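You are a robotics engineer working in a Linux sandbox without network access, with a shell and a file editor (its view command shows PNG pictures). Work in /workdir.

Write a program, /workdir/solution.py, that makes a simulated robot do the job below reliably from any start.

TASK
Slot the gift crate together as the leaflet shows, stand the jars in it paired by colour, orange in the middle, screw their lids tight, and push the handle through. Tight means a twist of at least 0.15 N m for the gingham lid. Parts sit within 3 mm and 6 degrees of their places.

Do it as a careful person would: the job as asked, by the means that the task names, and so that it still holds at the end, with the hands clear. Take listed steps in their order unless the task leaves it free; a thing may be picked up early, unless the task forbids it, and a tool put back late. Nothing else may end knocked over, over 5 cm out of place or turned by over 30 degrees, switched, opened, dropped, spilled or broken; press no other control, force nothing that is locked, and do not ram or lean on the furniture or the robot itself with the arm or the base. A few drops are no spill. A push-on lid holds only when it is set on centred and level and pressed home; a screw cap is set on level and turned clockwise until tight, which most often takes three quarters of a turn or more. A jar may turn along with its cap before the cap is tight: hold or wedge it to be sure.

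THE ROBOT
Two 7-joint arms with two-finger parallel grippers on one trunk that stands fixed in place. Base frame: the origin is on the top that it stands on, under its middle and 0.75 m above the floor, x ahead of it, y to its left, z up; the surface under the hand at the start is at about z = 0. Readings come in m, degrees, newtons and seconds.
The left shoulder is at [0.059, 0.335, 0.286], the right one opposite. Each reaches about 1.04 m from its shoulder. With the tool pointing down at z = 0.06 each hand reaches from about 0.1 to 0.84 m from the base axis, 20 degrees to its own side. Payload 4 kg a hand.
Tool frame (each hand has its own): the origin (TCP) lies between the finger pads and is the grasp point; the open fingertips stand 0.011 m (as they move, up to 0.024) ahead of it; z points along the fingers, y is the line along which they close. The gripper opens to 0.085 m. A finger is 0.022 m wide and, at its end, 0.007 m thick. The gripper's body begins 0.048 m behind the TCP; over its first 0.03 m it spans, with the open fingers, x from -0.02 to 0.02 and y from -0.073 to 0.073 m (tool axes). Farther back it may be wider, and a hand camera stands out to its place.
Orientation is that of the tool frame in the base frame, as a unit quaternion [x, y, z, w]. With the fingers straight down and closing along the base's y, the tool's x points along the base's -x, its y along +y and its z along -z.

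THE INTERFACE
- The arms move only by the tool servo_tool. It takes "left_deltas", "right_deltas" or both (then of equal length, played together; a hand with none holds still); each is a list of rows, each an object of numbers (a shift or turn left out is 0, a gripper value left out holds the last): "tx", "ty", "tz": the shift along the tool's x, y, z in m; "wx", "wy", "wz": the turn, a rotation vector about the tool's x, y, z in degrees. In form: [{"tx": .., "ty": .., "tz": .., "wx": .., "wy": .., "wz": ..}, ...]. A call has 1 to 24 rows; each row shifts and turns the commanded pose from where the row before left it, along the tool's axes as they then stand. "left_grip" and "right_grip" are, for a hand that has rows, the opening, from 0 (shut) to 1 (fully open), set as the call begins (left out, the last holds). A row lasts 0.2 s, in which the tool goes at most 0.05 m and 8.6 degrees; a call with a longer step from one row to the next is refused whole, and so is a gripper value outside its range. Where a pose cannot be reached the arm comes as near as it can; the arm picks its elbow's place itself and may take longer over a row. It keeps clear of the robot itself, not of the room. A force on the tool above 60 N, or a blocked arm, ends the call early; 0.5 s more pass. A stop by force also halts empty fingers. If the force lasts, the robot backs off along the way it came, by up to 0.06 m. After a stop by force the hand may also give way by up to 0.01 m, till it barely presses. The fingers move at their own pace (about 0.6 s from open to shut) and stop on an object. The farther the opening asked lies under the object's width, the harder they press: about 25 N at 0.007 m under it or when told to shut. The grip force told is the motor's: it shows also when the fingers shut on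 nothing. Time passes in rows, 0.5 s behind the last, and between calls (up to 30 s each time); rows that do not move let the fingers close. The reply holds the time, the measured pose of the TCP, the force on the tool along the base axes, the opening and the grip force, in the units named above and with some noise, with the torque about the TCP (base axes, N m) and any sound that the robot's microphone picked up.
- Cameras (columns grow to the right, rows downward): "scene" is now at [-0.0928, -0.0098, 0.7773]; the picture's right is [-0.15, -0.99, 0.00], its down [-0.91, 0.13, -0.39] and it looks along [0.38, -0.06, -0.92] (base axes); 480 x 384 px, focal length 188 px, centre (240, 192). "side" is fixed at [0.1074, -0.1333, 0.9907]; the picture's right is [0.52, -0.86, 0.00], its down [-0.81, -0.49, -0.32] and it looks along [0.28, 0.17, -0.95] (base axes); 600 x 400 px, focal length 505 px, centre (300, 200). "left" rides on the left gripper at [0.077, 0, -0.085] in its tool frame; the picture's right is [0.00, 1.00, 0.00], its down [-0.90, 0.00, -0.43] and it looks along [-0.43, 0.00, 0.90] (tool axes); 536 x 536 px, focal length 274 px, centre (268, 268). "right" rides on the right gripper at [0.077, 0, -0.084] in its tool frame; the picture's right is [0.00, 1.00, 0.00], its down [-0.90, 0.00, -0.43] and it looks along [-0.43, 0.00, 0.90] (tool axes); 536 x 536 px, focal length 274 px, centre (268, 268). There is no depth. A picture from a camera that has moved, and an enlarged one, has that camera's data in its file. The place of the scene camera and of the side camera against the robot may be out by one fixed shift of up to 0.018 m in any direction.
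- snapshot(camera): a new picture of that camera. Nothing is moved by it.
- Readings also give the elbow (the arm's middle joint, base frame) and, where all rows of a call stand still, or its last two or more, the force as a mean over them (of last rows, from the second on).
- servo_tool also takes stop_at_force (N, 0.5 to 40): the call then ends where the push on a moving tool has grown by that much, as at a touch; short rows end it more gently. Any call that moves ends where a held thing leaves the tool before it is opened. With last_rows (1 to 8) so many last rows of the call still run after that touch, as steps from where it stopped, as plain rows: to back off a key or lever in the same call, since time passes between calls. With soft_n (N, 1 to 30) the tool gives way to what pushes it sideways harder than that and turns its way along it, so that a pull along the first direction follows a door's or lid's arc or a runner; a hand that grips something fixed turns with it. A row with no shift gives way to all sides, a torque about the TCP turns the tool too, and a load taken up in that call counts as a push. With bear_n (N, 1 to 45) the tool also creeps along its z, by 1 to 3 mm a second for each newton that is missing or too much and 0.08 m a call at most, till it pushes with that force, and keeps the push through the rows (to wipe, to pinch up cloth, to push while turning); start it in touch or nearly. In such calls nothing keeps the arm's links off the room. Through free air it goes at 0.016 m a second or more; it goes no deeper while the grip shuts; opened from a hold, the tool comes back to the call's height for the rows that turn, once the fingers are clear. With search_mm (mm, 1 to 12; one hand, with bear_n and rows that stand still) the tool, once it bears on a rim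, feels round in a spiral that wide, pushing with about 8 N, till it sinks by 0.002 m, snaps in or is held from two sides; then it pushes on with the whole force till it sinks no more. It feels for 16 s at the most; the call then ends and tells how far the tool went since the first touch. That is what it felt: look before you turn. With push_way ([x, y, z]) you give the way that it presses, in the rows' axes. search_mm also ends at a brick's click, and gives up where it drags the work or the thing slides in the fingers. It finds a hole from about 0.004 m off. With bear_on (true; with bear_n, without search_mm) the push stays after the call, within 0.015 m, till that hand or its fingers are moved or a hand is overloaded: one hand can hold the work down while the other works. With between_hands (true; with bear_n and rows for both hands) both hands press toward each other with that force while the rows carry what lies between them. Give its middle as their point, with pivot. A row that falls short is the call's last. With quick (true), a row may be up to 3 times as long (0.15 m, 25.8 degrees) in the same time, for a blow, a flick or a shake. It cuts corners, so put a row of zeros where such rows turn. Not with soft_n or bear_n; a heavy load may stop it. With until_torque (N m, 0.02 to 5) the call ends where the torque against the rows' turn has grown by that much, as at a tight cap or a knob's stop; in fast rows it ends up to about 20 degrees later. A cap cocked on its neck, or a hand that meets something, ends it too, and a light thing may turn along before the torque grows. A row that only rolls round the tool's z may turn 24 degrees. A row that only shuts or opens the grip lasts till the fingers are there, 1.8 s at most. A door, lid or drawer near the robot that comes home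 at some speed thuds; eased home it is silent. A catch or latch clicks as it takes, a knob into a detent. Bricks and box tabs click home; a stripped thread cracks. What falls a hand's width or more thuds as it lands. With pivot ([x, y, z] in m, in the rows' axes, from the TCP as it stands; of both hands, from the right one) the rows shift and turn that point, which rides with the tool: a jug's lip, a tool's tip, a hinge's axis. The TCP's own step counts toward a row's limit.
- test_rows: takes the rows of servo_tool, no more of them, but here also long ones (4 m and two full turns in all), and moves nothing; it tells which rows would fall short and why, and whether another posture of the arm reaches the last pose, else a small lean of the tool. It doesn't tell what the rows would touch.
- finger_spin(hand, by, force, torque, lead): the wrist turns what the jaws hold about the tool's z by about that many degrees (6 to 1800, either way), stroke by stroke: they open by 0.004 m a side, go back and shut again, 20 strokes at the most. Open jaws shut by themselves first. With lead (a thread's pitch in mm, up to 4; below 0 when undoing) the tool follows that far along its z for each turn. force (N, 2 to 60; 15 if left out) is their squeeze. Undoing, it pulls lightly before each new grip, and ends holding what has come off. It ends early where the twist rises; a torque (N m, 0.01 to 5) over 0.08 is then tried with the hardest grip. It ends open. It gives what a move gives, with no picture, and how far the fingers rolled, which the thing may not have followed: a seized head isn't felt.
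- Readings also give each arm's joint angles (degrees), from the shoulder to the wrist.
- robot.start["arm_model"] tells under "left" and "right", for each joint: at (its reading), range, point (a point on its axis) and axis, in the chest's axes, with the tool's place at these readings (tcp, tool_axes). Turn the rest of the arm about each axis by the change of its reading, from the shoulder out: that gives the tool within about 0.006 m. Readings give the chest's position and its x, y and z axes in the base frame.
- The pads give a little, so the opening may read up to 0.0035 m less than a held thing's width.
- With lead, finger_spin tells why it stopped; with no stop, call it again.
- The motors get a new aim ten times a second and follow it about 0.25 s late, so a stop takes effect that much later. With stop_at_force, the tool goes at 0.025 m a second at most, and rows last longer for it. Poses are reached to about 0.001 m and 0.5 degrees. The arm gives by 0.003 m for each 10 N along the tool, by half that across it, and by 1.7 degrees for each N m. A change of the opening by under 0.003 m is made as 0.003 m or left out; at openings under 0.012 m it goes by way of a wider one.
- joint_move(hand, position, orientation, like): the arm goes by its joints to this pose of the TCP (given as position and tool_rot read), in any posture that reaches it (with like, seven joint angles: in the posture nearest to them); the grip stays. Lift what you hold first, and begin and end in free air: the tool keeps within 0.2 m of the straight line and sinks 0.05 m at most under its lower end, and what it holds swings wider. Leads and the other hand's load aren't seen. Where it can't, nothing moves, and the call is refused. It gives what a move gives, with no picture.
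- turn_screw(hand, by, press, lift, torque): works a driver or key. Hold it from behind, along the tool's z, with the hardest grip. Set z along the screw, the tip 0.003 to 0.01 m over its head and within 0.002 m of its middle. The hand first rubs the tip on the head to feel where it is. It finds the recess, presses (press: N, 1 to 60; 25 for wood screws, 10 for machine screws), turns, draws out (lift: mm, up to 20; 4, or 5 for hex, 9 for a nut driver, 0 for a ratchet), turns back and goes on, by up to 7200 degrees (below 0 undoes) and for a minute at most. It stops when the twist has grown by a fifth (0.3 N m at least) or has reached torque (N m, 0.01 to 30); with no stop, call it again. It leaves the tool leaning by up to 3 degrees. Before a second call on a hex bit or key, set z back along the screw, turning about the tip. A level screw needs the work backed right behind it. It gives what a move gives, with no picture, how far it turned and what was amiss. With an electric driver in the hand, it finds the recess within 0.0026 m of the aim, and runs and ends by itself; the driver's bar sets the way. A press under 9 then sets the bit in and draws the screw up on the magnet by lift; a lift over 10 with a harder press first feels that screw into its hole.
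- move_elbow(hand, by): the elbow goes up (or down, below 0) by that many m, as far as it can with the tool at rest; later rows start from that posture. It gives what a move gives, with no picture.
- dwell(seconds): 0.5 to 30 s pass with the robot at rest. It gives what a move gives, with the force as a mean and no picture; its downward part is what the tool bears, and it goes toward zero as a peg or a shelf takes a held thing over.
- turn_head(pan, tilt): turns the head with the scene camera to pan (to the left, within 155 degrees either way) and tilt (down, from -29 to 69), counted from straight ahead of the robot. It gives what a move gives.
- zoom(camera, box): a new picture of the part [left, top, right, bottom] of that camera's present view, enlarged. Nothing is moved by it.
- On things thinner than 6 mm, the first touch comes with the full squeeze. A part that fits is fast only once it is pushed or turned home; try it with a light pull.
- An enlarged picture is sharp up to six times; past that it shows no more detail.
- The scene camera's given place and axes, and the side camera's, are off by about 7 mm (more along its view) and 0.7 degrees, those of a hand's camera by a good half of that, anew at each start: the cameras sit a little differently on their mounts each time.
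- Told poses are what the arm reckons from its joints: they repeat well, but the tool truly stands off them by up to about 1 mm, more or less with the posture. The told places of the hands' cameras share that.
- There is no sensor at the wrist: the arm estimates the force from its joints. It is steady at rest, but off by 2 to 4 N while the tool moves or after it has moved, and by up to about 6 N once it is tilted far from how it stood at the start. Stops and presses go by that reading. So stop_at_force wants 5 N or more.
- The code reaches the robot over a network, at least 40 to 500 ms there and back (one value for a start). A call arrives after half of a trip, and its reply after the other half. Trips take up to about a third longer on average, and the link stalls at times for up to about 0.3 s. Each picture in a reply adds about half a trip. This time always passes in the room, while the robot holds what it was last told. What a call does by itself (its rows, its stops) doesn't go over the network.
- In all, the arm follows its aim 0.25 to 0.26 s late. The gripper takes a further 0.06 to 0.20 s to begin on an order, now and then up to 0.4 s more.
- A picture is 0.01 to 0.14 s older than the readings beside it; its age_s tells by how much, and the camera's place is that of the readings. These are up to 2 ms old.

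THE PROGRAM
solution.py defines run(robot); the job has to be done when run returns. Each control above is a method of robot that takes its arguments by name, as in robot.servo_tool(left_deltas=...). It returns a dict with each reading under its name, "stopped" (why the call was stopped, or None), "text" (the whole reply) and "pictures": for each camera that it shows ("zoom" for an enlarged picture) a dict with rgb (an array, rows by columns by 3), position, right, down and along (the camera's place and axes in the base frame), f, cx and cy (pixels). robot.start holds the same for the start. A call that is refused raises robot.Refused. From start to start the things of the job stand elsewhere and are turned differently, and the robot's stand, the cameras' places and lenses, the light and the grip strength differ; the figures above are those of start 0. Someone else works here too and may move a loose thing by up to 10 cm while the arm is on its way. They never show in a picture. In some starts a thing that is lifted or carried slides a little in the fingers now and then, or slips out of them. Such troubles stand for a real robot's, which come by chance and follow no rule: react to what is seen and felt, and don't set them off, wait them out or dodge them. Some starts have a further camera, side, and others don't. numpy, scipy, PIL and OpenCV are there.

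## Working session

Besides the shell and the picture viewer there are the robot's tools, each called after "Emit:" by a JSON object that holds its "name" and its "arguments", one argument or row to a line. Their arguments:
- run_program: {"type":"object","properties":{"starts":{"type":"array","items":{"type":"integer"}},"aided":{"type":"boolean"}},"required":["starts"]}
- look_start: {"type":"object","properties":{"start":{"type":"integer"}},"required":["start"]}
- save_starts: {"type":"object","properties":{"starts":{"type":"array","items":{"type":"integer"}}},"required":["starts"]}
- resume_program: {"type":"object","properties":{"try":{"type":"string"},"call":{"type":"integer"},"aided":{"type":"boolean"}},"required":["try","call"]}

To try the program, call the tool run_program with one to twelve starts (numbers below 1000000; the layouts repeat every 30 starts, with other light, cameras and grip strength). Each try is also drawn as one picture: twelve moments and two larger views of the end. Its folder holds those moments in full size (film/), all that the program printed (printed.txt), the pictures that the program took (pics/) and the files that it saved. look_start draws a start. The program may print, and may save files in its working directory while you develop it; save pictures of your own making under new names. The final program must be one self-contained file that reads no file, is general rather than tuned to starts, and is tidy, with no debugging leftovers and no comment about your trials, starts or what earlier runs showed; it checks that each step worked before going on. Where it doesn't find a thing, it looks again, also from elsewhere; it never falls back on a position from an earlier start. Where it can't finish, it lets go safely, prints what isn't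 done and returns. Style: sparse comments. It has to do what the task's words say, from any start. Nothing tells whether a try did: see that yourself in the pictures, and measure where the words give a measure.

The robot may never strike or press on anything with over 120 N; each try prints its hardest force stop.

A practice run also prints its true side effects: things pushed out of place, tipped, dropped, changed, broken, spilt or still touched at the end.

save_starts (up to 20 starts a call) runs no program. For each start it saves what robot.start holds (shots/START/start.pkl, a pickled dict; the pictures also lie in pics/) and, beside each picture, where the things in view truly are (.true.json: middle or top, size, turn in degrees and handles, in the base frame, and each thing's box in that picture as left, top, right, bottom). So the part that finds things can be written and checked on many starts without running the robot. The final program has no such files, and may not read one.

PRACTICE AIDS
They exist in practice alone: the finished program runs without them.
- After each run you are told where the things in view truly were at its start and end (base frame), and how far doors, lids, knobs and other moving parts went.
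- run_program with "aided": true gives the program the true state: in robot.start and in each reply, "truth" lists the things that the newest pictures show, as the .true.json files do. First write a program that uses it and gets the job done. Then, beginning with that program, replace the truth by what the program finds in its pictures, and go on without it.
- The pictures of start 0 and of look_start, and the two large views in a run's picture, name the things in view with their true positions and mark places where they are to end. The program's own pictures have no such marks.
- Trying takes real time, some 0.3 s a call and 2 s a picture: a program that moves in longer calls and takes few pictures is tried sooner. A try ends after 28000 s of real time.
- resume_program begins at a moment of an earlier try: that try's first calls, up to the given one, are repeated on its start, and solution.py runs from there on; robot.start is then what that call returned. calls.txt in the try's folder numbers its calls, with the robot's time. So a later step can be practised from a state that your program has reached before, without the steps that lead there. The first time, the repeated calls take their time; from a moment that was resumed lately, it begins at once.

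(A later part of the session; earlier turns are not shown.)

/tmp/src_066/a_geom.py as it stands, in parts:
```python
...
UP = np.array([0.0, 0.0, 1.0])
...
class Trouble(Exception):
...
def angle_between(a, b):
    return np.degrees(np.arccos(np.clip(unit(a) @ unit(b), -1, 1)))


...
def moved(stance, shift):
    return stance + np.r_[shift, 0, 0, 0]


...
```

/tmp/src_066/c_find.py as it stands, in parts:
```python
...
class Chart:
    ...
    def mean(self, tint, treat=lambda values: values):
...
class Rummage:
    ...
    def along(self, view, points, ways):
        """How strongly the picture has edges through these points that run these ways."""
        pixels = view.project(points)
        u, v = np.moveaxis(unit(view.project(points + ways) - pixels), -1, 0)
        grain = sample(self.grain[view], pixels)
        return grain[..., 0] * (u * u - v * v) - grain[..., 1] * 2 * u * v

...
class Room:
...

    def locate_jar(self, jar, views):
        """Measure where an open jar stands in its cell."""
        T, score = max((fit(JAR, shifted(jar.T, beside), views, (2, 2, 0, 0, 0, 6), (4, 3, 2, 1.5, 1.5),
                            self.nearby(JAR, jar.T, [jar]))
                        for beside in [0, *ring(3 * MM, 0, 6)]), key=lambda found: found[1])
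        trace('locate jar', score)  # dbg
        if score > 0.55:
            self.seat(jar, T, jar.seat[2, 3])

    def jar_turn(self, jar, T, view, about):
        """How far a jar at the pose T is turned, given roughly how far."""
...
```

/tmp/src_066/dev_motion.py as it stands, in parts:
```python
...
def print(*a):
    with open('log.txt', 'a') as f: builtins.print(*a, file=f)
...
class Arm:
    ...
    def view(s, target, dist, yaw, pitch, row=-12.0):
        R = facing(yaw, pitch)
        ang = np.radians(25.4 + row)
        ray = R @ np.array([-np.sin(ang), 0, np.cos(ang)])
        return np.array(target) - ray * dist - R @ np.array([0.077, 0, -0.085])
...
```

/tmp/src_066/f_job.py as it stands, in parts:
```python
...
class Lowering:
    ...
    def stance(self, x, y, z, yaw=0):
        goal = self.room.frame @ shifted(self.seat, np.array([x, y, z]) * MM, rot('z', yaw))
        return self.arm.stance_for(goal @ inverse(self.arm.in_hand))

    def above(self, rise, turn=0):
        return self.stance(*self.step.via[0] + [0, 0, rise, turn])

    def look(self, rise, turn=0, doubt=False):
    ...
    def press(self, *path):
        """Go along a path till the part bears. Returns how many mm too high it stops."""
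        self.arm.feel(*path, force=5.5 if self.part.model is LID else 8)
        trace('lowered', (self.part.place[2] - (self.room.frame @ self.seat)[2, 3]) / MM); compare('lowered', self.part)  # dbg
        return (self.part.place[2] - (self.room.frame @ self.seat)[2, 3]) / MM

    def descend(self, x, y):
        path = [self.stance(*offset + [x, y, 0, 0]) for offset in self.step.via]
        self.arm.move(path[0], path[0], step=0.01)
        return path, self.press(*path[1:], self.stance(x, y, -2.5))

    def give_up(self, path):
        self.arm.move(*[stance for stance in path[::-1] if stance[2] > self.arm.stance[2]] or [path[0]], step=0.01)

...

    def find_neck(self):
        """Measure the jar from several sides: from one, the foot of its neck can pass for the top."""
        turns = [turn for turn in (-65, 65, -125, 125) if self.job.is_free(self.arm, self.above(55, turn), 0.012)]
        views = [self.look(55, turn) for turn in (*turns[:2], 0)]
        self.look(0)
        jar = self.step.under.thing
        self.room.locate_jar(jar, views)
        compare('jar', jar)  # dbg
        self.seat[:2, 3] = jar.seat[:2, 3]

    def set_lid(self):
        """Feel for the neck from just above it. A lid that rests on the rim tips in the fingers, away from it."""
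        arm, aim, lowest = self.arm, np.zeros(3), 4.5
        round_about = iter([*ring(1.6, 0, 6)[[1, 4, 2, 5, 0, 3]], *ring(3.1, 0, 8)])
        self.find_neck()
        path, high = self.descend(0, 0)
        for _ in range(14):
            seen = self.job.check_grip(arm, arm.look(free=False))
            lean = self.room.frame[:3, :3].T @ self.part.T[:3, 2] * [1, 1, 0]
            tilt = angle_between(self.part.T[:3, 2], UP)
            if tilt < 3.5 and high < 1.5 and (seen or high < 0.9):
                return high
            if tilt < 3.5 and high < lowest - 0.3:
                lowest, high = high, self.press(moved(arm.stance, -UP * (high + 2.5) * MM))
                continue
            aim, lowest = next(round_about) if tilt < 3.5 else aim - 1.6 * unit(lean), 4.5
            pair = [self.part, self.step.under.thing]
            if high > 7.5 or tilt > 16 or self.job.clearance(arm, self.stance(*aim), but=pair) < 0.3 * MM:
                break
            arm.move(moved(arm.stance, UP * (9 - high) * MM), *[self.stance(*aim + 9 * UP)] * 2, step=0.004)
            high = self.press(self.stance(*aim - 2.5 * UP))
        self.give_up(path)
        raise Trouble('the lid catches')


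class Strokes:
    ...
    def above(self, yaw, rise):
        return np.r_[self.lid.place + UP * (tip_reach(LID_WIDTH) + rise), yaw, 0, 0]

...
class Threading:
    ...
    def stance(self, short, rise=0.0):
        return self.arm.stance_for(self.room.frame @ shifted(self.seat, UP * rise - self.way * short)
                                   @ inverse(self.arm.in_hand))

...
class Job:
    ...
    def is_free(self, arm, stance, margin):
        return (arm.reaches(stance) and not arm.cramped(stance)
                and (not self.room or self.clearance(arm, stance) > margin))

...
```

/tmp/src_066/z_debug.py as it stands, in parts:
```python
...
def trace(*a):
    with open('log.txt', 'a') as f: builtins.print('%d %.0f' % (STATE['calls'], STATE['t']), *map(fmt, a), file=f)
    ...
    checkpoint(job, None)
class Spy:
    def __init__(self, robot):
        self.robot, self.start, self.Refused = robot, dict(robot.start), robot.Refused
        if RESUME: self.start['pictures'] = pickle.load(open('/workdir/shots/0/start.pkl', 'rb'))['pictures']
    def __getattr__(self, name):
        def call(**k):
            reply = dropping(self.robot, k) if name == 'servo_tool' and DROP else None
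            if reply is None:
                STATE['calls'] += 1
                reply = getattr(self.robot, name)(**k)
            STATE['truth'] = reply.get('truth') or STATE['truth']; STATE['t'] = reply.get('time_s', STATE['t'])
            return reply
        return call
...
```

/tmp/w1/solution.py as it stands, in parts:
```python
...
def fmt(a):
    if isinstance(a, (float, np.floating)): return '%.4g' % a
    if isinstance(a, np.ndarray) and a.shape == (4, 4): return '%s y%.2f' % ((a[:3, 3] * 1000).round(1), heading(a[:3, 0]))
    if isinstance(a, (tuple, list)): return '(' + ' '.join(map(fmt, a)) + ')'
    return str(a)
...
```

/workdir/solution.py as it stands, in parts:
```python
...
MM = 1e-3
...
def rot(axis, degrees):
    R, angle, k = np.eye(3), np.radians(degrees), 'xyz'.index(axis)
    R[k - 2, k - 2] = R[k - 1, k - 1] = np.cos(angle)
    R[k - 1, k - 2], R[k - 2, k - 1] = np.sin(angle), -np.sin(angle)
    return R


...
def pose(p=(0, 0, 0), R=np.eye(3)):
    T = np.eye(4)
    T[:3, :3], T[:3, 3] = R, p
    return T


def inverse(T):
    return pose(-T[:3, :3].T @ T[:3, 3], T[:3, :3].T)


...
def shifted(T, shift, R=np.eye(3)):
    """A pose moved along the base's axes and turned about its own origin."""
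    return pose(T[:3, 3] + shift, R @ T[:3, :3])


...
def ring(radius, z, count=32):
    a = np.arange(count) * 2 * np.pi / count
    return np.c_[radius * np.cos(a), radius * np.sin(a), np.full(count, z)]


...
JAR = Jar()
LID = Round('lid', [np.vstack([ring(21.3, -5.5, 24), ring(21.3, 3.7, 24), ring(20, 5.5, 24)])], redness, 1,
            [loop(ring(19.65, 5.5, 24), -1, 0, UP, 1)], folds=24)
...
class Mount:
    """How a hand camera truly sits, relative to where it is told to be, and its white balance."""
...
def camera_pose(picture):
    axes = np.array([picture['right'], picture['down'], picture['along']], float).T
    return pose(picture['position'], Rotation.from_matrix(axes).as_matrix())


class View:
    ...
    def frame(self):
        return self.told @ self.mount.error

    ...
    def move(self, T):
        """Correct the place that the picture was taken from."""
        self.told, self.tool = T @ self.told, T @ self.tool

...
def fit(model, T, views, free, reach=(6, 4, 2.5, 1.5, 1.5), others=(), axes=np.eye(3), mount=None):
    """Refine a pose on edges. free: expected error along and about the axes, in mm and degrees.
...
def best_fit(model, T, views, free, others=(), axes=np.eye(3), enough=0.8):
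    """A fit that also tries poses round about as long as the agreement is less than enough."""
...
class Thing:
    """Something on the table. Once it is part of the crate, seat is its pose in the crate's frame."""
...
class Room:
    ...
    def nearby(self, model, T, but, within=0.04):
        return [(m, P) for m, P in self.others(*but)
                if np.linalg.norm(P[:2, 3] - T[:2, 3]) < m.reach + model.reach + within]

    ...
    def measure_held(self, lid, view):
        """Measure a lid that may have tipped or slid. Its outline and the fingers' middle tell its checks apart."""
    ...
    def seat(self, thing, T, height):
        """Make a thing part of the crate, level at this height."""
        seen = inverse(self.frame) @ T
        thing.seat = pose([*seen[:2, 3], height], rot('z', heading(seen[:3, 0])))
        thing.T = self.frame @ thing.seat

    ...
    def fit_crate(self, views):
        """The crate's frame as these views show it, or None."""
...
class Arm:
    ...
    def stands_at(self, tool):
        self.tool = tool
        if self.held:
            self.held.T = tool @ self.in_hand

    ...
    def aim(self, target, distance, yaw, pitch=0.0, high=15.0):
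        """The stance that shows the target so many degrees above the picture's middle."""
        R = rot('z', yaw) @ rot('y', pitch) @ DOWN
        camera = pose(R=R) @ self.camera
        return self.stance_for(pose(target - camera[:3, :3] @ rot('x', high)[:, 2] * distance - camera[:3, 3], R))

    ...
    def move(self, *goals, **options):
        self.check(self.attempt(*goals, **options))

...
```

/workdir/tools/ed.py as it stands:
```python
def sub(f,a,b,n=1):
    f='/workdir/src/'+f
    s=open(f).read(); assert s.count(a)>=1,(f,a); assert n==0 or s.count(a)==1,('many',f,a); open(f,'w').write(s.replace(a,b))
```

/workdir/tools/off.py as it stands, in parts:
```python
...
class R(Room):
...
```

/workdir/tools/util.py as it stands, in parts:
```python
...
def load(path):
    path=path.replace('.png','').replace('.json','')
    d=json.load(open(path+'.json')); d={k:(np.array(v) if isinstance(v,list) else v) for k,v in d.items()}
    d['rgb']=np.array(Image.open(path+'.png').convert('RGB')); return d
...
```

```bash
cd /workdir; grep -h "locate jar" runs/0{39,40,57}_*/log.txt | awk '{print $NF}' | sort -n | awk '{a[NR]=$1} END{print NR, a[1],a[2],a[3],a[5],a[10],a[int(NR/2)],a[NR]}'; grep -n "^def best_fit" -A25 src/*.py | cut -c1-160; grep -n "^def fit(" -A45 src/b_fit.py| cut -c1-160; grep -n "^def agreement" -A25 src/b_fit.py| cut -c1-160; grep -n "^class View" -A45 src/*.py | cut -c1-160; grep -n "^JAR\b\|^LID\b\|^JAR =\|^LID =" -A3 src/*.py | cut -c1-170; grep -n "def look" -A22 src/d_arm.py; cat tools/build.py
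```

```text
147 0.6666 0.7183 0.7306 0.7374 0.7511 0.8232 0.9151
src/b_fit.py:150:def best_fit(model, T, views, free, others=(), axes=np.eye(3), enough=0.8):
src/b_fit.py-151-    """A fit that also tries poses round about as long as the agreement is less than enough."""
src/b_fit.py-152-    def fit_from(start):
src/b_fit.py-153-        return fit(model, start, views, free, (5, 4, 3, 2, 1.5, 1.5), others, axes)
src/b_fit.py-154-
src/b_fit.py-155-    best = fit_from(T)
src/b_fit.py-156-    nudges = [(k, sign * free[k]) for k in range(6) for sign in (-1, 1) if free[k] > 1.5]
src/b_fit.py-157-    for _ in range(3):
src/b_fit.py-158-        if best[1] >= enough or not nudges:
src/b_fit.py-159-            break
src/b_fit.py-160-        better = max((fit_from(shifted(best[0], axes[:, k] * size * MM) if k < 3 else
src/b_fit.py-161-                               shifted(best[0], 0, spin(axes[:, k - 3] * np.radians(size)))) for k, size in nudges),
src/b_fit.py-162-                     key=lambda found: found[1])
src/b_fit.py-163-        if better[1] < best[1] + 0.02:
src/b_fit.py-164-            break
src/b_fit.py-165-        best = better
src/b_fit.py-166-    return best
src/b_fit.py-167-
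src/b_fit.py-168-
src/b_fit.py-169-def agreement(model, T, views, others=()):
src/b_fit.py-170-    """How well the pictures bear out the model's edges, 0 to 1. Every group of edges has a say."""
src/b_fit.py-171-    found = [e for e in (find_edges(view, model, T, 2.0, others) for view in views) if e]
src/b_fit.py-172-    if not found:
src/b_fit.py-173-        return 0.0
src/b_fit.py-174-    marks = np.concatenate([e['weight'] * np.exp(-0.5 * e['shift'] ** 2) for e in found])
src/b_fit.py-175-    groups = np.concatenate([e['group'] for e in found])
113:def fit(model, T, views, free, reach=(6, 4, 2.5, 1.5, 1.5), others=(), axes=np.eye(3), mount=None):
114-    """Refine a pose on edges. free: expected error along and about the axes, in mm and degrees.
115-
116-    Bright faces bloom into dark ones by some part of a pixel, which is fitted along, as is the seat of a given mount.
117-    Returns the pose and the share of edges that agree with it."""
118-    sigma = np.maximum(np.r_[np.array(free[:3]) * MM, np.radians(free[3:]), 0.6], 1e-7)
119-    if mount:
120-        sigma = np.r_[sigma, [5 * MM] * 3, [0.01] * 3]
121-    start, T, bloom = T, T.copy(), 0.0
122-    for pixels in reach:
123-        found = [(view, find_edges(view, model, T, pixels, others)) for view in views]
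124-        found = [(view, e, apply(inverse(T), e['points'])) for view, e in found if e]
125-        if not found:
126-            return T, 0.0
127-        for _ in range(3):
128-            state = np.r_[(T[:3, 3] - start[:3, 3]) @ axes, spin_of(T[:3, :3] @ start[:3, :3].T) @ axes, bloom]
129-            if mount:
130-                state = np.r_[state, mount.error[:3, 3], spin_of(mount.error[:3, :3])]
131-            normal, push = np.diag(sigma ** -2), -state / sigma ** 2
132-            for view, e, local in found:
133-                frame, points = view.frame, apply(T, local)
134-                seen = apply(inverse(frame), points)
135-                miss = ((view.project(points) - e['target']) * e['normal']).sum(1) - bloom * e['brighter']
136-                pull = np.c_[e['normal'], -(e['normal'] * seen[:, :2]).sum(1) / seen[:, 2]] * view.f / seen[:, 2:]
137-                world = pull @ frame[:3, :3].T
138-                J = np.c_[world @ axes, np.cross(points - T[:3, 3], world) @ axes, -e['brighter']]
139-                if mount:
140-                    J = np.c_[J, -pull, -np.cross(seen, pull)]
141-                weight = e['weight'] / (1 + (miss / (0.3 * pixels)) ** 2) ** 2 / (0.4 * pixels) ** 2
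142-                normal, push = normal + J.T @ (J * weight[:, None]), push - J.T @ (miss * weight)
143-            step = np.linalg.solve(normal, push)
144-            T, bloom = pose(T[:3, 3] + axes @ step[:3], spin(axes @ step[3:6]) @ T[:3, :3]), bloom + step[6]
145-            if mount:
146-                mount.error = mount.error @ pose(step[7:10], spin(step[10:]))
147-    return T, agreement(model, T, views, others)
148-
149-
150-def best_fit(model, T, views, free, others=(), axes=np.eye(3), enough=0.8):
151-    """A fit that also tries poses round about as long as the agreement is less than enough."""
152-    def fit_from(start):
153-        return fit(model, start, views, free, (5, 4, 3, 2, 1.5, 1.5), others, axes)
154-
155-    best = fit_from(T)
156-    nudges = [(k, sign * free[k]) for k in range(6) for sign in (-1, 1) if free[k] > 1.5]
157-    for _ in range(3):
158-        if best[1] >= enough or not nudges:
169:def agreement(model, T, views, others=()):
170-    """How well the pictures bear out the model's edges, 0 to 1. Every group of edges has a say."""
171-    found = [e for e in (find_edges(view, model, T, 2.0, others) for view in views) if e]
172-    if not found:
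173-        return 0.0
174-    marks = np.concatenate([e['weight'] * np.exp(-0.5 * e['shift'] ** 2) for e in found])
175-    groups = np.concatenate([e['group'] for e in found])
176-    means = [(marks[groups == g].sum() + 0.5) / (np.sum(groups == g) + 1) for g in np.unique(groups)]
177-    return np.exp(np.mean(np.log(means))) * min(1, len(marks) / 12)
178-
179-
180-def weave(view, T, others=()):
181-    """How far the checks on a lid are turned against its pose, within a quarter turn."""
182-    grid = np.mgrid[-16:17, -16:17].reshape(2, -1).T * MM
183-    grid = np.insert(grid[np.hypot(*grid.T) < 16.5 * MM], 2, LID.height / 2, axis=1)
184-    grid = grid[view.sees(apply(T, grid), others)]
185-    if len(grid) < 200 or unit(view.eye - T[:3, 3]) @ T[:3, 2] < 0.35:
186-        return None
187-    values = sample(view.layer(redness), view.project(apply(T, grid)))[:, 0]
188-    along = grid @ ring(1, 0, 240)[:120].T
189-    waves = [np.abs((values - values.mean()) @ np.exp(2j * np.pi * along / period))
190-             for period in np.arange(5.6, 7.5, 0.3) * MM]
191-    return wrap(1.5 * np.argmax(np.reshape(np.max(waves, axis=0), (2, 60)).prod(0)), 90)
192-
193-
194-def fit_checks(T, views, free, others=(), axes=np.eye(3), turns=(0, 90, 180, 270)):
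src/b_fit.py:17:class View:
src/b_fit.py-18-    def __init__(self, picture, mount, tool, opening, blockers=()):
src/b_fit.py-19-        self.rgb = np.ascontiguousarray(picture['rgb'][..., :3])
src/b_fit.py-20-        self.told = camera_pose(picture)
src/b_fit.py-21-        self.f, self.centre = picture['f'], np.array([picture['cx'], picture['cy']]) - 0.5
src/b_fit.py-22-        self.size = np.array(self.rgb.shape[1::-1])
src/b_fit.py-23-        self.mount, self.tool, self.opening, self.blockers = mount, tool, opening, blockers
src/b_fit.py-24-
src/b_fit.py-25-    @property
src/b_fit.py-26-    def frame(self):
src/b_fit.py-27-        return self.told @ self.mount.error
src/b_fit.py-28-
src/b_fit.py-29-    @property
src/b_fit.py-30-    def eye(self):
src/b_fit.py-31-        return self.frame[:3, 3]
src/b_fit.py-32-
src/b_fit.py-33-    def move(self, T):
src/b_fit.py-34-        """Correct the place that the picture was taken from."""
src/b_fit.py-35-        self.told, self.tool = T @ self.told, T @ self.tool
src/b_fit.py-36-
src/b_fit.py-37-    def project(self, points):
src/b_fit.py-38-        local = apply(inverse(self.frame), points)
src/b_fit.py-39-        return self.centre + self.f * local[..., :2] / np.maximum(local[..., 2:], 1e-3)
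src/b_fit.py-40-
src/b_fit.py-41-    def on_level(self, pixels, z):
src/b_fit.py-42-        rays = np.insert((np.asarray(pixels, float) - self.centre) / self.f, 2, 1, axis=-1) @ self.frame[:3, :3].T
src/b_fit.py-43-        return self.eye + rays * (z - self.eye[2]) / np.minimum(rays[..., 2:], -1e-3)
src/b_fit.py-44-
src/b_fit.py-45-    def sees(self, points, others=(), border=4):
src/b_fit.py-46-        pixels = self.project(points)
src/b_fit.py-47-        seen = ((pixels > border) & (pixels < self.size - 1 - border)).all(1)
src/b_fit.py-48-        solids = [(fingers(self.opening), self.tool, 0.8 * MM)] + [(s, T, 1.5 * MM) for s, T in self.blockers]
src/b_fit.py-49-        for solid, T, grow in solids + [(s, T, -0.2 * MM) for s, T in others]:
src/b_fit.py-50-            if seen.any():
src/b_fit.py-51-                back = inverse(T)
src/b_fit.py-52-                seen[seen] = ~solid.hides(apply(back, points[seen]), apply(back, self.eye), grow)
src/b_fit.py-53-        return seen
src/b_fit.py-54-
src/b_fit.py-55-    @cached_property
src/b_fit.py-56-    def uncovered(self):
src/b_fit.py-57-        """1 where the picture shows the room rather than the gripper."""
src/b_fit.py-58-        mask = np.zeros(self.rgb.shape[:2], np.uint8)
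src/b_fit.py-59-        mask[2:-2, 2:-2] = 1
src/b_fit.py-60-        for piece in fingers(self.opening).pieces:
src/b_fit.py-61-            cv2.fillConvexPoly(mask, cv2.convexHull(self.project(apply(self.tool, piece)).astype(np.int32)), 0)
src/b_fit.py-62-        return cv2.erode(mask, np.ones((9, 9)))
src/a_geom.py:406:JAR = Jar()
src/a_geom.py:407:LID = Round('lid', [np.vstack([ring(21.3, -5.5, 24), ring(21.3, 3.7, 24), ring(20, 5.5, 24)])], redness, 1,
src/a_geom.py-408-            [loop(ring(19.65, 5.5, 24), -1, 0, UP, 1)], folds=24)
src/a_geom.py-409-HOLLOW = Round('lid', [LID.corners / MM], shade, 0,
src/a_geom.py-410-               [loop(ring(18.8, -5.5, 24), 0, 0, -UP, -1), loop(ring(21.4, -5.5, 24), 0, 1, -UP, 1)])
180:    def look(self, free=True):
181-        """Take a picture. Its camera pose also tells where the tool stands, and in free air where it was sent."""
182-        reply = self.robot.snapshot(camera=self.name)
183-        picture = reply['pictures'][self.name]
184-        if free:
185-            self.looks += 1
186-            change = inverse(self.tool @ self.camera) @ camera_pose(picture)
187-            self.camera = self.camera @ pose(change[:3, 3] / self.looks, spin(spin_of(change[:3, :3]) / self.looks))
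188-        self.stands_at(camera_pose(picture) @ inverse(self.camera))
189-        if free:
190-            self.stance = (self.stance + self.measured(self.stance[3])) / 2
191-        view = View(picture, self.mount, self.tool, self.opening, [(hand(self.other.opening), self.other.tool)])
192-        looked(self, view, reply)  # dbg
193-        return view
"""build.py dev [resume state file] | final"""
import sys, glob, re, os
text=''.join(open(f).read() for f in sorted(glob.glob('/workdir/src/[a-y]_*.py')))
if sys.argv[1]=='dev':
    text+=open('/workdir/src/z_debug.py').read()+'RESUME = %r\n'%(('/workdir/'+sys.argv[2]) if len(sys.argv)>2 else None)
    text+='CATCH = %s\n'%os.environ.get('CATCH','None')
    text+='MISSES = %s\n'%os.environ.get('MISSES','0')
    text+='AT = %s\nMORE = %s\n'%(os.environ.get('AT','0'),os.environ.get('MORE','None'))
    text+='DROP = %s\nGATHER = %s\nSEED = %s\n'%(os.environ.get('DROP','{}'),os.environ.get('GATHER','0'),os.environ.get('SEED','0'))
else:
    lines=[l for l in text.split('\n') if not l.endswith('# dbg')]
    text='\n'.join(l[4:-len('  # dedent')] if l.endswith('# dedent') else l for l in lines)
compile(text,'solution.py','exec')
open('/workdir/solution.py','w').write(text); print(len(text.split('\n')),'lines')grep: runs/057_*/log.txt: No such file or directory
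```

```bash
cd /workdir; grep -n "class Jar" -A60 src/*.py | cut -c1-170; grep -n "class Mount" -A25 src/*.py | cut -c1-170;  grep -n "def nearby" -B8 -A10 src/c_find.py; ls runs/057_start17{0,1,8}/ ; grep "=== step 1[3-9]" runs/057_start17{0,8}/log.txt runs/057_start180/log.txt
```

```text
src/a_geom.py:321:class Jar(Round):
src/a_geom.py-322-    """Clear glass. From above it shows by the jam's top, from elsewhere also by the jam's outline and the labels."""
src/a_geom.py-323-
src/a_geom.py-324-    def __init__(self):
src/a_geom.py-325-        neck, shoulder, foot = ring(16.55, 21.4, 24), rounded_square(20.5, 7, 10), rounded_square(20.5, 7, -21.5)
src/a_geom.py-326-        body = np.vstack([rounded_square(22, 7.5, z, 16) for z in (-26, 11)] + [ring(18, 16, 16)])
src/a_geom.py-327-        super().__init__('jar', [body, np.vstack([ring(18, 16, 16), ring(18, 26, 16)])], shade, 0,
src/a_geom.py-328-                         [loop(neck, 0, 0, UP), loop(shoulder, 0, 1, UP), loop(foot, 0, 3, -UP)], folds=4)
src/a_geom.py-329-        self.jam = np.vstack([neck, shoulder, foot]) * MM
src/a_geom.py-330-        self.collar = Solid([np.vstack([ring(18.5, 14, 16), ring(18.5, 20, 16)]) * MM])
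src/a_geom.py-331-        label = box((22,), (-12, 12), (-8, 4))[[0, 1, 3, 2]]
src/a_geom.py-332-        self.labels = np.vstack([loop(label @ R.T, 0, 2, R[:, 0]) for R in self.turns])
src/a_geom.py-333-
src/a_geom.py-334-    def lines(self, view, T, eye):
src/a_geom.py-335-        rows = self.showing(self.marks, eye)
src/a_geom.py-336-        if unit(eye)[2] > 0:
src/a_geom.py-337-            rows = rows[~self.collar.hides(rows[:, :3], eye, 0)]
src/a_geom.py-338-        if unit(eye)[2] > 0.6:
src/a_geom.py-339-            return rows
src/a_geom.py-340-        a, b = self.silhouette(view, T, self.jam)
src/a_geom.py-341-        real = (a[:, 2] > 15) == (b[:, 2] > 15)
src/a_geom.py-342-        return np.vstack([rows, self.showing(self.labels, eye), stubs(a[real], b[real], 0, 5)])
src/a_geom.py-343-
src/a_geom.py-344-
src/a_geom.py-345-def shade(rgb):
src/a_geom.py-346-    lab = cv2.cvtColor(cv2.GaussianBlur(rgb, (0, 0), 0.6) / 255, cv2.COLOR_RGB2Lab)
src/a_geom.py-347-    return lab * np.float32([1.0, 1.3, 1.3])
src/a_geom.py-348-
src/a_geom.py-349-
src/a_geom.py-350-def doubled(lab):
src/a_geom.py-351-    """Edge strength as a vector at twice the angle of the step, so that both senses add up."""
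src/a_geom.py-352-    gx, gy = cv2.Sobel(lab, -1, 0, 1, scale=0.25), cv2.Sobel(lab, -1, 1, 0, scale=0.25)
src/a_geom.py-353-    xx, yy, xy = (cv2.transform(p, np.ones((1, 3))) for p in (gx * gx, gy * gy, gx * gy))
src/a_geom.py-354-    return np.dstack([xx - yy, 2 * xy]) / (xx + yy + 30)[..., None]
src/a_geom.py-355-
src/a_geom.py-356-
src/a_geom.py-357-def redness(rgb):
src/a_geom.py-358-    r, g, b = cv2.split(cv2.GaussianBlur(rgb, (0, 0), 0.6))
src/a_geom.py-359-    return 0.15 * np.maximum((r - g) - 1.2 * np.abs(g - b), -20)
src/a_geom.py-360-
src/a_geom.py-361-
src/a_geom.py-362-def rosiness(rgb):
src/a_geom.py-363-    """Red against white, with faint detail lifted, as under a glare."""
src/a_geom.py-364-    r, g, _ = cv2.split(cv2.GaussianBlur(rgb, (0, 0), 0.6))
src/a_geom.py-365-    rosy = 45 * (r - g) / (r + g + 20)
src/a_geom.py-366-    detail = rosy - cv2.GaussianBlur(rosy, (0, 0), 3)
src/a_geom.py-367-    return rosy + detail * np.clip(4 / (cv2.GaussianBlur(np.abs(detail), (0, 0), 2) + 0.01) - 1, 0, 8)
src/a_geom.py-368-
src/a_geom.py-369-
src/a_geom.py-370-def reddish(rgb):
src/a_geom.py-371-    return cv2.morphologyEx(np.clip(redness(rgb), 0, 1), cv2.MORPH_CLOSE, np.ones((5, 5)))
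src/a_geom.py-372-
src/a_geom.py-373-
src/a_geom.py-374-def chequered(rgb):
src/a_geom.py-375-    green = rgb[..., 1]
src/a_geom.py-376-    return cv2.GaussianBlur(np.abs(green - cv2.GaussianBlur(green, (0, 0), 2)), (0, 0), 1.5) > 7
src/a_geom.py-377-
src/a_geom.py-378-
src/a_geom.py-379-def hue_mask(low, high, saturation, value=(0.1, 2.0)):
src/a_geom.py-380-    def mask(rgb):
src/a_geom.py-381-        h, s, v = cv2.split(cv2.cvtColor(cv2.GaussianBlur(rgb, (0, 0), 0.8) / 255, cv2.COLOR_RGB2HSV))
src/b_fit.py:5:class Mount:
src/b_fit.py-6-    """How a hand camera truly sits, relative to where it is told to be, and its white balance."""
src/b_fit.py-7-
src/b_fit.py-8-    def __init__(self):
src/b_fit.py-9-        self.error, self.gain = np.eye(4), np.ones(3, np.float32)
src/b_fit.py-10-
src/b_fit.py-11-
src/b_fit.py-12-def camera_pose(picture):
src/b_fit.py-13-    axes = np.array([picture['right'], picture['down'], picture['along']], float).T
src/b_fit.py-14-    return pose(picture['position'], Rotation.from_matrix(axes).as_matrix())
src/b_fit.py-15-
src/b_fit.py-16-
src/b_fit.py-17-class View:
src/b_fit.py-18-    def __init__(self, picture, mount, tool, opening, blockers=()):
src/b_fit.py-19-        self.rgb = np.ascontiguousarray(picture['rgb'][..., :3])
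src/b_fit.py-20-        self.told = camera_pose(picture)
src/b_fit.py-21-        self.f, self.centre = picture['f'], np.array([picture['cx'], picture['cy']]) - 0.5
src/b_fit.py-22-        self.size = np.array(self.rgb.shape[1::-1])
src/b_fit.py-23-        self.mount, self.tool, self.opening, self.blockers = mount, tool, opening, blockers
src/b_fit.py-24-
src/b_fit.py-25-    @property
src/b_fit.py-26-    def frame(self):
src/b_fit.py-27-        return self.told @ self.mount.error
src/b_fit.py-28-
src/b_fit.py-29-    @property
src/b_fit.py-30-    def eye(self):
372-        if model is END:
373-            return [[T @ pose([0, 0, 0.014]) for T in at(p, 4 * MM, range(0, 360, 8), rot('x', 90))]
374-                    for p in patches(chart(8 * MM, 3 * MM), GREEN, 0.03, 3)]
375-        if lying:
376-            return [[T @ pose(R=rot('y', turn)) for T in poses] for turn in (0, 180)
377-                    for poses in bars(8 * MM, model.length, model.height, many // 2, rot('x', 90), 4 * MM)]
378-        return bars(model.height, model.length, 8 * MM, many, np.eye(3), model.height / 2)
379-
380:    def nearby(self, model, T, but, within=0.04):
381-        return [(m, P) for m, P in self.others(*but)
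382-                if np.linalg.norm(P[:2, 3] - T[:2, 3]) < m.reach + model.reach + within]
383-
384-    def measure(self, model, T, views, but=(), enough=0.0, count=4):
385-        """Fit a model near a pose, on the views that show it best."""
386-        views, near = best_views(views, apply(T, model.corners[::3]), count), self.nearby(model, T, but)
387-        thing = Thing(model, *best_fit(looks_of(model, T, views), T, views, (4.5, 4.5, 4.5, 8, 8, 8), near, T[:3, :3],
388-                                       enough))
389-        if looks_of(model, T, views) is LID and thing.score > 0.25:
390-            thing.T, thing.score = fit_checks(thing.T, views, (3, 3, 4, 10, 10, 3), near)
runs/057_start170/:
calls.txt
film
film.png
pics
printed.txt
solution.py

runs/057_start171/:
calls.txt
film
film.png
pics
printed.txt
solution.py

runs/057_start178/:
calls.txt
film
film.png
pics
printed.txt
solution.pygrep: runs/057_start170/log.txt: No such file or directory
grep: runs/057_start178/log.txt: No such file or directory
grep: runs/057_start180/log.txt: No such file or directory
```

```bash
cd /workdir; sed -n 1,75p src/d_arm.py | cut -c1-150; grep -n "def measure_seated" -A22 src/c_find.py; grep -n "def track_crate" -B22 -A14 src/c_find.py; grep "=== step 1[3-9]" runs/040_start148/log.txt runs/040_start163/log.txt runs/039_start137/log.txt; cat tools/ed.py; grep -n "class Round" -A32 src/a_geom.py
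```

```text
# ---------------------------------------------------------------- arms

class Arm:
    """An arm and its camera. A stance is the tool's x, y, z, unwrapped yaw, and lean about the base's x and y."""

    def __init__(self, robot, name):
        self.robot, self.name = robot, name
        self.side = 1 if name == 'left' else -1
        self.shoulder = np.array([0.059, 0.335 * self.side, 0.286])
        self.park = np.array([0.47, 0.43 * self.side, 0.33, 110 * self.side, 0, 0])
        self.aloft = self.park + [0, 0.03 * self.side, 0.19, 0, 0, 0]
        self.mount, self.other, self.looks, self.asked = Mount(), None, 0, 0.085
        self.held = self.grasp = self.in_hand = None
        self.read(robot.start)
        self.stance = self.measured(heading(self.tool[:3, 3] - self.shoulder) + self.side * (160 - self.joints[6]))
        self.camera = inverse(self.tool) @ camera_pose(robot.start['pictures'][name])

    def read(self, reply):
        self.opening, self.twist = reply[self.name + '_opening'], reply[self.name + '_torque'][2]
        self.joints = np.array(reply[self.name + '_joint angles'])
        self.stands_at(pose(reply[self.name + '_position'],
                            Rotation.from_quat(reply[self.name + '_tool_rot']).as_matrix()))

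    def stands_at(self, tool):
        self.tool = tool
        if self.held:
            self.held.T = tool @ self.in_hand

    def measured(self, yaw):
        return np.r_[self.tool[:3, 3], angles_of(self.tool[:3, :3], yaw)]

    def parked(self):
        return min(np.abs(self.stance[:3] - place[:3]).max() for place in (self.park, self.aloft)) < 0.01

    def wound_up(self, goal):
        """True when the shoulder's joints are turned the wrong way round, or the wrist's are for an upright goal."""
        return self.joints[1] < 0 and abs(self.joints[0]) > 100 or self.joints[5] < 0 and np.hypot(*goal[4:]) < 30

    def unwind(self):
        """From the parking place, stand the upper arm upright and turn the joints back."""
        stance = np.r_[self.shoulder[:2] + [0.32, 0], 0.3, self.park[3:]] if self.joints[1] < 0 else self.park
        self.attempt(stance)
        self.raise_elbow()
        trace('unwind', self.name, self.joints)  # dbg
        if self.tool[2, 3] > 0.25:
            orientation = Rotation.from_matrix(facing(*stance[3:])).as_quat().tolist()
            with suppress(self.robot.Refused):
                self.read(self.robot.joint_move(hand=self.name, position=stance[:3].tolist(), orientation=orientation,
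                                                like=[0, 0, 0, 100, 0, 70, 70]))
                self.stance = stance
        trace('unwound', self.name, self.joints)  # dbg

    def raise_elbow(self):
        self.read(self.robot.move_elbow(hand=self.name, by=0.2))

    def holds(self):
        return self.held is not None and self.grasp.width - 4 * MM < self.opening < self.grasp.widest + 2 * MM

    def yaw_room(self, stance):
        """Degrees left to the nearer end of the wrist's range."""
        return 155 - abs(self.side * (stance[3] - heading(stance[:3] - self.shoulder)) - 160)

    def wrist(self, stance):
        """Where the wrist is, seen from the shoulder."""
        return stance[:3] - 0.31 * facing(*stance[3:])[:, 2] - self.shoulder

    def cramped(self, stance):
        """True where the elbow is at its limit, or so nearly over the shoulder that its joints may swing round."""
        wrist = self.wrist(stance)
        span = np.linalg.norm(wrist)
        upper_arm = np.degrees(np.arccos(min((span ** 2 + 0.0786) / (0.842 * span), 1)))
        return span < 0.255 or angle_between(wrist, UP) - upper_arm < 7

398:    def measure_seated(self, thing, views, seat):
399-        """Measure a part that should stand level at a seat. A lid's checks repeat, so a far fit counts less."""
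400-        if thing.model is LID:
401-            T = pose([*(self.frame @ seat)[:2, 3], thing.place[2]], thing.T[:3, :3])
402-            near = self.nearby(LID, thing.T, [thing])
403-            fits = [fit_checks(shifted(T, beside), views, (2, 2, 2.5, 6, 6, 3), near, turns=[0])
404-                    for beside in [0, *ring(3 * MM, 0, 6)]]
405-            return Thing(LID, *max(fits, key=lambda found: found[1] + agreement(LID, found[0], views, near) / 2
406-                                   - 60 * max(np.linalg.norm((found[0] - T)[:2, 3]) - 2.5 * MM, 0)))
407-        level = shifted(thing.T, 0, swing(thing.T[:3, 2], UP))
408-        level[2, 3] = self.frame[2, 3] + {END: 73, SIDE: 40, JAR: 47}.get(thing.model, 36) * MM
409-        seated = Thing(thing.model, *best_fit(thing.model, level, views, (2, 2, 0, 0, 0, 4),
410-                                              self.nearby(thing.model, level, [thing]), enough=0.7))
411-        free = self.measure(SIDE, level, views, [thing], 0.72) if thing.model is SIDE and seated.score < 0.72 else None
412-        return free if free and free.score > seated.score + 0.1 else seated
413-
414-    def measure_held(self, lid, view):
415-        """Measure a lid that may have tipped or slid. Its outline and the fingers' middle tell its checks apart."""
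416-        axes, near, best = view.tool[:3, :3], self.nearby(LID, lid.T, [lid]), (0.0, lid.T, 0.0)
417-
418-        def off_centre(T):
419-            return apply(inverse(view.tool), T[:3, 3])[1]
420-
517-        def fit_from(place, yaw):
518-            return fit(crate, pose([*place[:2], 0], rot('z', yaw)), views, (4, 4, 1.5, 0.2, 0.2, 2),
519-                       (8, 5, 3, 2, 1.5, 1.5), self.others(*crate.parts))
520-
521-        yaw = heading(self.frame[:3, 0])
522-        frame, score = fit_from(self.frame[:2, 3], yaw)
523-        if score < 0.6:
524-            chart = Chart(views, self.frame[:2, 3], (0.24, 0.24), lambda _: MAT + BASE.thickness, 2 * MM)
525-            starts = [(place, yaw + wrap(turn - 90 - yaw, 180))
526-                      for place, turn in chart.rectangles(BASE.length, BASE.height, 4)]
527-            for shifts, turns in ((4, 3), (11, 12)):
528-                near = [(self.frame[:3, 3] + [0.004 * x, 0.004 * y, 0], yaw + 2.5 * turn)
529-                        for x, y, turn in product(*[range(-count, count + 1) for count in (shifts, shifts, turns)])]
530-                starts += crate.likeliest(views, self.frame, near, self.others(*crate.parts), 6)
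531-                frame, score = max([(frame, score)] + [fit_from(*start) for start in starts],
532-                                   key=lambda found: found[1])
533-                if score > 0.5:
534-                    break
535-                starts = []
536-        trace('crate', score, frame)  # dbg
537-        return frame if score > 0.45 else None
538-
539:    def track_crate(self, views):
540-        frame = self.fit_crate(views)
541-        if frame is None:
542-            return False
543-        self.frame = lowered(frame, 0.0, views)
544-        for thing in self.things:
545-            if thing.seat is not None:
546-                thing.T = self.frame @ thing.seat
547-        return True
548-
549-    def resting_places(self, thing, top, views, middle):
550-        """Poses for a thing, with what now faces top turned up, where these views show most bare mat round it."""
551-        R = swing(top, UP) @ thing.T[:3, :3]
552-        chart = Chart(views, middle, (0.16, 0.18), lambda _: MAT, 3 * MM)
553-        mat = np.pad(chart.mean(BLUE)[..., 0] > 0.3, 1).astype(np.uint8)
runs/040_start148/log.txt:406 824 === step 13 cherry lid real 768
runs/040_start148/log.txt:527 1030 === step 14 cherry lid real 990
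runs/040_start148/log.txt:600 1175 === step 15 apricot lid real 1155
runs/040_start148/log.txt:671 1314 === step 16 apricot lid real 1307
runs/040_start148/log.txt:745 1458 === step 17 grape lid real 1475
runs/040_start148/log.txt:832 1640 === step 18 grape lid real 1625
runs/040_start148/log.txt:951 1858 === step 19 handle real 1792
runs/040_start163/log.txt:568 1267 === step 13 cherry lid real 1530
runs/040_start163/log.txt:651 1425 === step 14 cherry lid real 1680
runs/040_start163/log.txt:728 1580 === step 15 apricot lid real 1797
runs/040_start163/log.txt:796 1715 === step 16 apricot lid real 1903
runs/040_start163/log.txt:858 1832 === step 17 grape lid real 2006
runs/040_start163/log.txt:940 1982 === step 18 grape lid real 2128
runs/040_start163/log.txt:1130 2347 === step 19 handle real 2404
runs/039_start137/log.txt:423 726 === step 13 cherry lid real 1058
runs/039_start137/log.txt:503 846 === step 14 cherry lid real 1176
runs/039_start137/log.txt:585 981 === step 15 apricot lid real 1322
runs/039_start137/log.txt:648 1083 === step 16 apricot lid real 1451
runs/039_start137/log.txt:718 1196 === step 17 grape lid real 1600
runs/039_start137/log.txt:802 1322 === step 18 grape lid real 1745
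runs/039_start137/log.txt:932 1527 === step 19 handle real 1925
def sub(f,a,b,n=1):
    f='/workdir/src/'+f
    s=open(f).read(); assert s.count(a)>=1,(f,a); assert n==0 or s.count(a)==1,('many',f,a); open(f,'w').write(s.replace(a,b))
293:class Round(Solid):
294-    """A turned part about z, origin in its middle, seen by its silhouette and by marks on it. Sizes in mm."""
295-
296-    def __init__(self, name, pieces, tint, sign=0, marks=(), folds=1):
297-        super().__init__([piece * MM for piece in pieces])
298-        self.name, self.tint, self.sign, self.marks = name, tint, sign, np.vstack([np.zeros((0, 14)), *marks])
299-        self.height = np.ptp(self.corners[:, 2])
300-        self.turns = [rot('z', 360 * k / folds) for k in range(folds)]
301-
302-    def silhouette(self, view, T, corners):
303-        order = cv2.convexHull(view.project(apply(T, corners)).astype(np.float32), clockwise=True,
304-                               returnPoints=False)[:, 0]
305-        return corners[order] / MM, corners[np.roll(order, -1)] / MM
306-
307-    def showing(self, marks, eye):
308-        sight = unit(eye - marks[:, :3])
309-        return marks[np.minimum((sight * marks[:, 8:11]).sum(1), (sight * marks[:, 11:]).sum(1)) > 0.3]
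310-
311-    def lines(self, view, T, eye):
312-        a, b = self.silhouette(view, T, self.corners)
313-        ends = np.sign(a[:, 2:]) * (np.abs(a - b)[:, 2:] < 9) * (self.height > 0.1)
314-        return np.vstack([self.showing(self.marks, eye), stubs(a, b, self.sign, 5 + ends)])
315-
316-    def edges(self, view, T):
317-        rows = self.lines(view, T, apply(inverse(T), view.eye))
318-        return apply(T, rows[:, :3]), rows[:, 3:6] @ T[:3, :3].T, rows[:, 6], rows[:, 7]
319-
320-
321-class Jar(Round):
322-    """Clear glass. From above it shows by the jam's top, from elsewhere also by the jam's outline and the labels."""
323-
324-    def __init__(self):
325-        neck, shoulder, foot = ring(16.55, 21.4, 24), rounded_square(20.5, 7, 10), rounded_square(20.5, 7, -21.5)
```

```bash
cd /workdir; python3 tools/build.py dev >/dev/null; cat > tools/hang.py <<'E'
import sys; sys.path.insert(0,'tools')
from off import *
S.trace=lambda *a:None
run='runs/066_start191'
st=pickle.load(open('runs/040_start148/state17.pkl','rb'))
def mk(name,cam,mount):
    p=load(f'{run}/pics/{name}.png'); return S.View(p,mount,camera_pose(p)@inverse(cam),0.041)
cam=st['arms'][0][3]
for names in (['828_left','830_left','832_left'],['849_left','851_left','855_left']):
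    room=R(st['room'],'runs/040_start148/state17.pkl'); room.things=[t for t in room.things if t.seat is not None]; room.fixtures=[]
    mount=S.Mount(); vs=[mk(n,cam,mount) for n in names]
    room.frame=pose([0.34,0,0])
    lid=Thing(LID,vs[-1].tool@pose([0,0,0.0125],rot('x',180))); 
    lid.T,sc=room.measure_held(lid,vs[-1]); inh=inverse(vs[-1].tool)@lid.T; print('lid',sc,inh[:3,3])
    room.things.append(lid)
    jar=min((t for t in room.things if t.model is JAR),key=lambda t:np.linalg.norm(t.seat[:2,3]-[0.028,-0.056]))
    for v in vs:
        lid.T=v.tool@inh
        f=room.fit_crate([v]); print('frame',None if f is None else S.fmt(f))
        if f is not None: v.move(pose([0.34,0,0])@inverse(f))
    lid.T=vs[-1].tool@inh
    for t in room.things:
        if t.seat is not None: t.T=room.frame@t.seat
    T, score = max((fit(JAR, shifted(jar.T, beside), vs, (2, 2, 0, 0, 0, 6), (4, 3, 2, 1.5, 1.5), room.nearby(JAR, jar.T, [jar])) for beside in [0, *ring(3 * MM, 0, 6)]), key=lambda found: found[1])
    print(names,'seated',score)
    for v in vs:
        L=v.tool@inh
        H=L@pose([0,0,-0.0265]); H[:3,:3]=v.tool[:3,:3]@rot('x',180)
        print('  hang',best_fit(JAR,H,[v],(1,1,1.5,3,3,6),[(LID,L)],enough=0.7)[1])
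E
python3 tools/hang.py; cp /tmp/solution_066.py solution.py
```

```text
lid 0.4988719647221497 [ 0.0003 -0.0005  0.0176]
frame [335.3  -3.3   3.9] y-1.06
frame [341.3  -1.7   4.1] y-1.02
frame [338.6  -4.7   4.3] y-1.03
['828_left', '830_left', '832_left'] seated 0.698959554340917
  hang 0.5558855241879449
  hang 0.623144569201812
  hang 0.5094722999698831
lid 0.4094541408070353 [0.0039 0.0012 0.0161]
frame [335.7  -2.3   4.7] y-1.06
frame [334.7  -0.4   2.7] y-1.49
frame [337.5   2.9   4. ] y-1.19
['849_left', '851_left', '855_left'] seated 0.4102836822184746
  hang 0.7086902923568034
  hang 0.7273050698648781
  hang 0.8032029343141754
```

```bash
cd /workdir; cat > tools/e1.py <<'E'
from ed import sub
sub('c_find.py','''    def locate_jar(self, jar, views):
        """Measure where an open jar stands in its cell."""
        T, score = max((fit(JAR, shifted(jar.T, beside), views, (2, 2, 0, 0, 0, 6), (4, 3, 2, 1.5, 1.5),
                            self.nearby(JAR, jar.T, [jar]))
                        for beside in [0, *ring(3 * MM, 0, 6)]), key=lambda found: found[1])
        trace('locate jar', score)  # dbg
        if score > 0.55:
            self.seat(jar, T, jar.seat[2, 3])
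''','''    def locate_jar(self, jar, views):
        """Measure where an open jar stands in its cell. Returns how well the pictures agree."""
        T, score = max((fit(JAR, shifted(jar.T, beside), views, (2, 2, 0, 0, 0, 6), (4, 3, 2, 1.5, 1.5),
                            self.nearby(JAR, jar.T, [jar]))
                        for beside in [0, *ring(3 * MM, 0, 6)]), key=lambda found: found[1])
        trace('locate jar', score)  # dbg
        if score > 0.55:
            self.seat(jar, T, jar.seat[2, 3])
        return score
''')
sub('f_job.py','''    def find_neck(self):
        """Measure the jar from several sides: from one, the foot of its neck can pass for the top."""
        turns = [turn for turn in (-65, 65, -125, 125) if self.job.is_free(self.arm, self.above(55, turn), 0.012)]
        views = [self.look(55, turn) for turn in (*turns[:2], 0)]
        self.look(0)
''','''    def look_round(self):
        turns = [turn for turn in (-65, 65, -125, 125) if self.job.is_free(self.arm, self.above(55, turn), 0.012)]
        return [self.look(55, turn) for turn in (*turns[:2], 0)]

    def find_neck(self):
        """Measure the jar from several sides: from one, the foot of its neck can pass for the top."""
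        views = self.look_round()
        self.look(0)
''')
sub('f_job.py','''    def set_lid(self):
''','''    def lifts_jar(self):
        """Draw the lid straight up and look: one that has taken hold of the thread brings its jar along."""
        arm, jar = self.arm, self.step.under.thing
        arm.move(moved(arm.stance, UP * 0.045), step=0.01)
        views = self.look_round()
        in_hand = inverse(arm.tool) @ shifted(jar.T, self.part.place - (self.room.frame @ self.seat)[:3, 3])
        hanging = np.mean([best_fit(JAR, view.tool @ in_hand, [view], (1, 1, 1.5, 3, 3, 6),
                                    [(LID, view.tool @ arm.in_hand)], enough=0.7)[1] for view in views])
        trace('hanging', hanging)  # dbg
        return self.room.locate_jar(jar, views) < min(hanging - 0.05, 0.65)

    def set_jar_back(self):
        """Stand the jar that hangs from the lid in its cell again."""
        self.seat[:2, 3] = self.step.seat[:2, 3]
        for x, y, _ in (np.zeros(3), *ring(1.5, 0, 4)):
            self.arm.move(*[self.stance(x, y, 50)] * 2, step=0.01)
            high = self.press(self.stance(x, y, -2.5))
            if high < 9:
                return high
        raise Trouble('the jar catches on its cell')

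    def set_lid(self):
''')
sub('f_job.py','''        path, high = self.descend(0, 0)
        for _ in range(14):
''','''        high = self.descend(0, 0)[1]
        for _ in range(14):
''')
sub('f_job.py','''            arm.move(moved(arm.stance, UP * (9 - high) * MM), *[self.stance(*aim + 9 * UP)] * 2, step=0.004)
            high = self.press(self.stance(*aim - 2.5 * UP))
        self.give_up(path)
        raise Trouble('the lid catches')
''','''            if high > 2.8:
                arm.move(moved(arm.stance, UP * (9 - high) * MM), *[self.stance(*aim + 9 * UP)] * 2, step=0.004)
                high = self.press(self.stance(*aim - 2.5 * UP))
            elif self.lifts_jar():
                return self.set_jar_back()
            else:
                high = self.descend(*aim[:2])[1]
        if self.lifts_jar():
            return self.set_jar_back()
        raise Trouble('the lid catches')
''')
sub('f_job.py','''            tilt = angle_between(self.part.T[:3, 2], UP)
''','''            tilt = angle_between(self.part.T[:3, 2], UP)
            tilt, high = pulled(self, tilt, high)  # dbg
''')
sub('f_job.py','''        self.find_neck()
        high =''','''        self.find_neck()
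        if PULL and self.job.steps.index(self.step) % 2: self.arm.move(self.stance(0, 0, 14), step=0.01); trace('NEGATIVE', self.lifts_jar())  # dbg
        high =''')
sub('z_debug.py','''class Spy:''','''def pulled(low, tilt, high):
    if not PULL or getattr(low, 'forced', 0) or high > 2.8: return tilt, high
    low.forced = 1; k = low.job.steps.index(low.step); trace('PULL', k, tilt, high)
    if k % 3: # a wrong measure
        low.arm.in_hand = pose([0.003, 0, 0], rot('y', 3.6 * (-1) ** k)) @ low.arm.in_hand; low.arm.stands_at(low.arm.tool)
    return 3.6, (high if k % 3 != 2 else 3.0)
class Spy:''')
E
cd tools && python3 e1.py && cd .. && sed -i "s|    text+='MISSES|    text+='PULL = %s\\\\n'%os.environ.get('PULL','0')\n    text+='MISSES|" tools/build.py && grep -n PULL tools/build.py; PULL=1 MORE=5 python3 tools/build.py dev runs/040_start148/state13.pkl; tail -8 solution.py; grep -n "def ring" -A4 src/a_geom.py; sed -n 400,410p runs/040_start148/calls.txt; python3 -c "
import pickle;print(pickle.load(open('runs/040_start148/state13.pkl','rb'))['calls'])"
```

```text
7:    text+='PULL = %s\n'%os.environ.get('PULL','0')
3049 lines
CATCH = None
PULL = 1
MISSES = 0
AT = 0
MORE = 5
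DROP = {}
GATHER = 0
SEED = 0
195:def ring(radius, z, count=32):
196-    a = np.arange(count) * 2 * np.pi / count
197-    return np.c_[radius * np.cos(a), radius * np.sin(a), np.full(count, z)]
198-
199-
400 814.1 s snapshot
401 815.7 s servo_tool
402 820.0 s servo_tool
403 821.5 s servo_tool
404 823.2 s servo_tool
405 824.2 s servo_tool
406 824.6 s snapshot
407 830.2 s test_rows
408 834.5 s servo_tool
409 834.9 s snapshot
410 837.9 s test_rows
406
```

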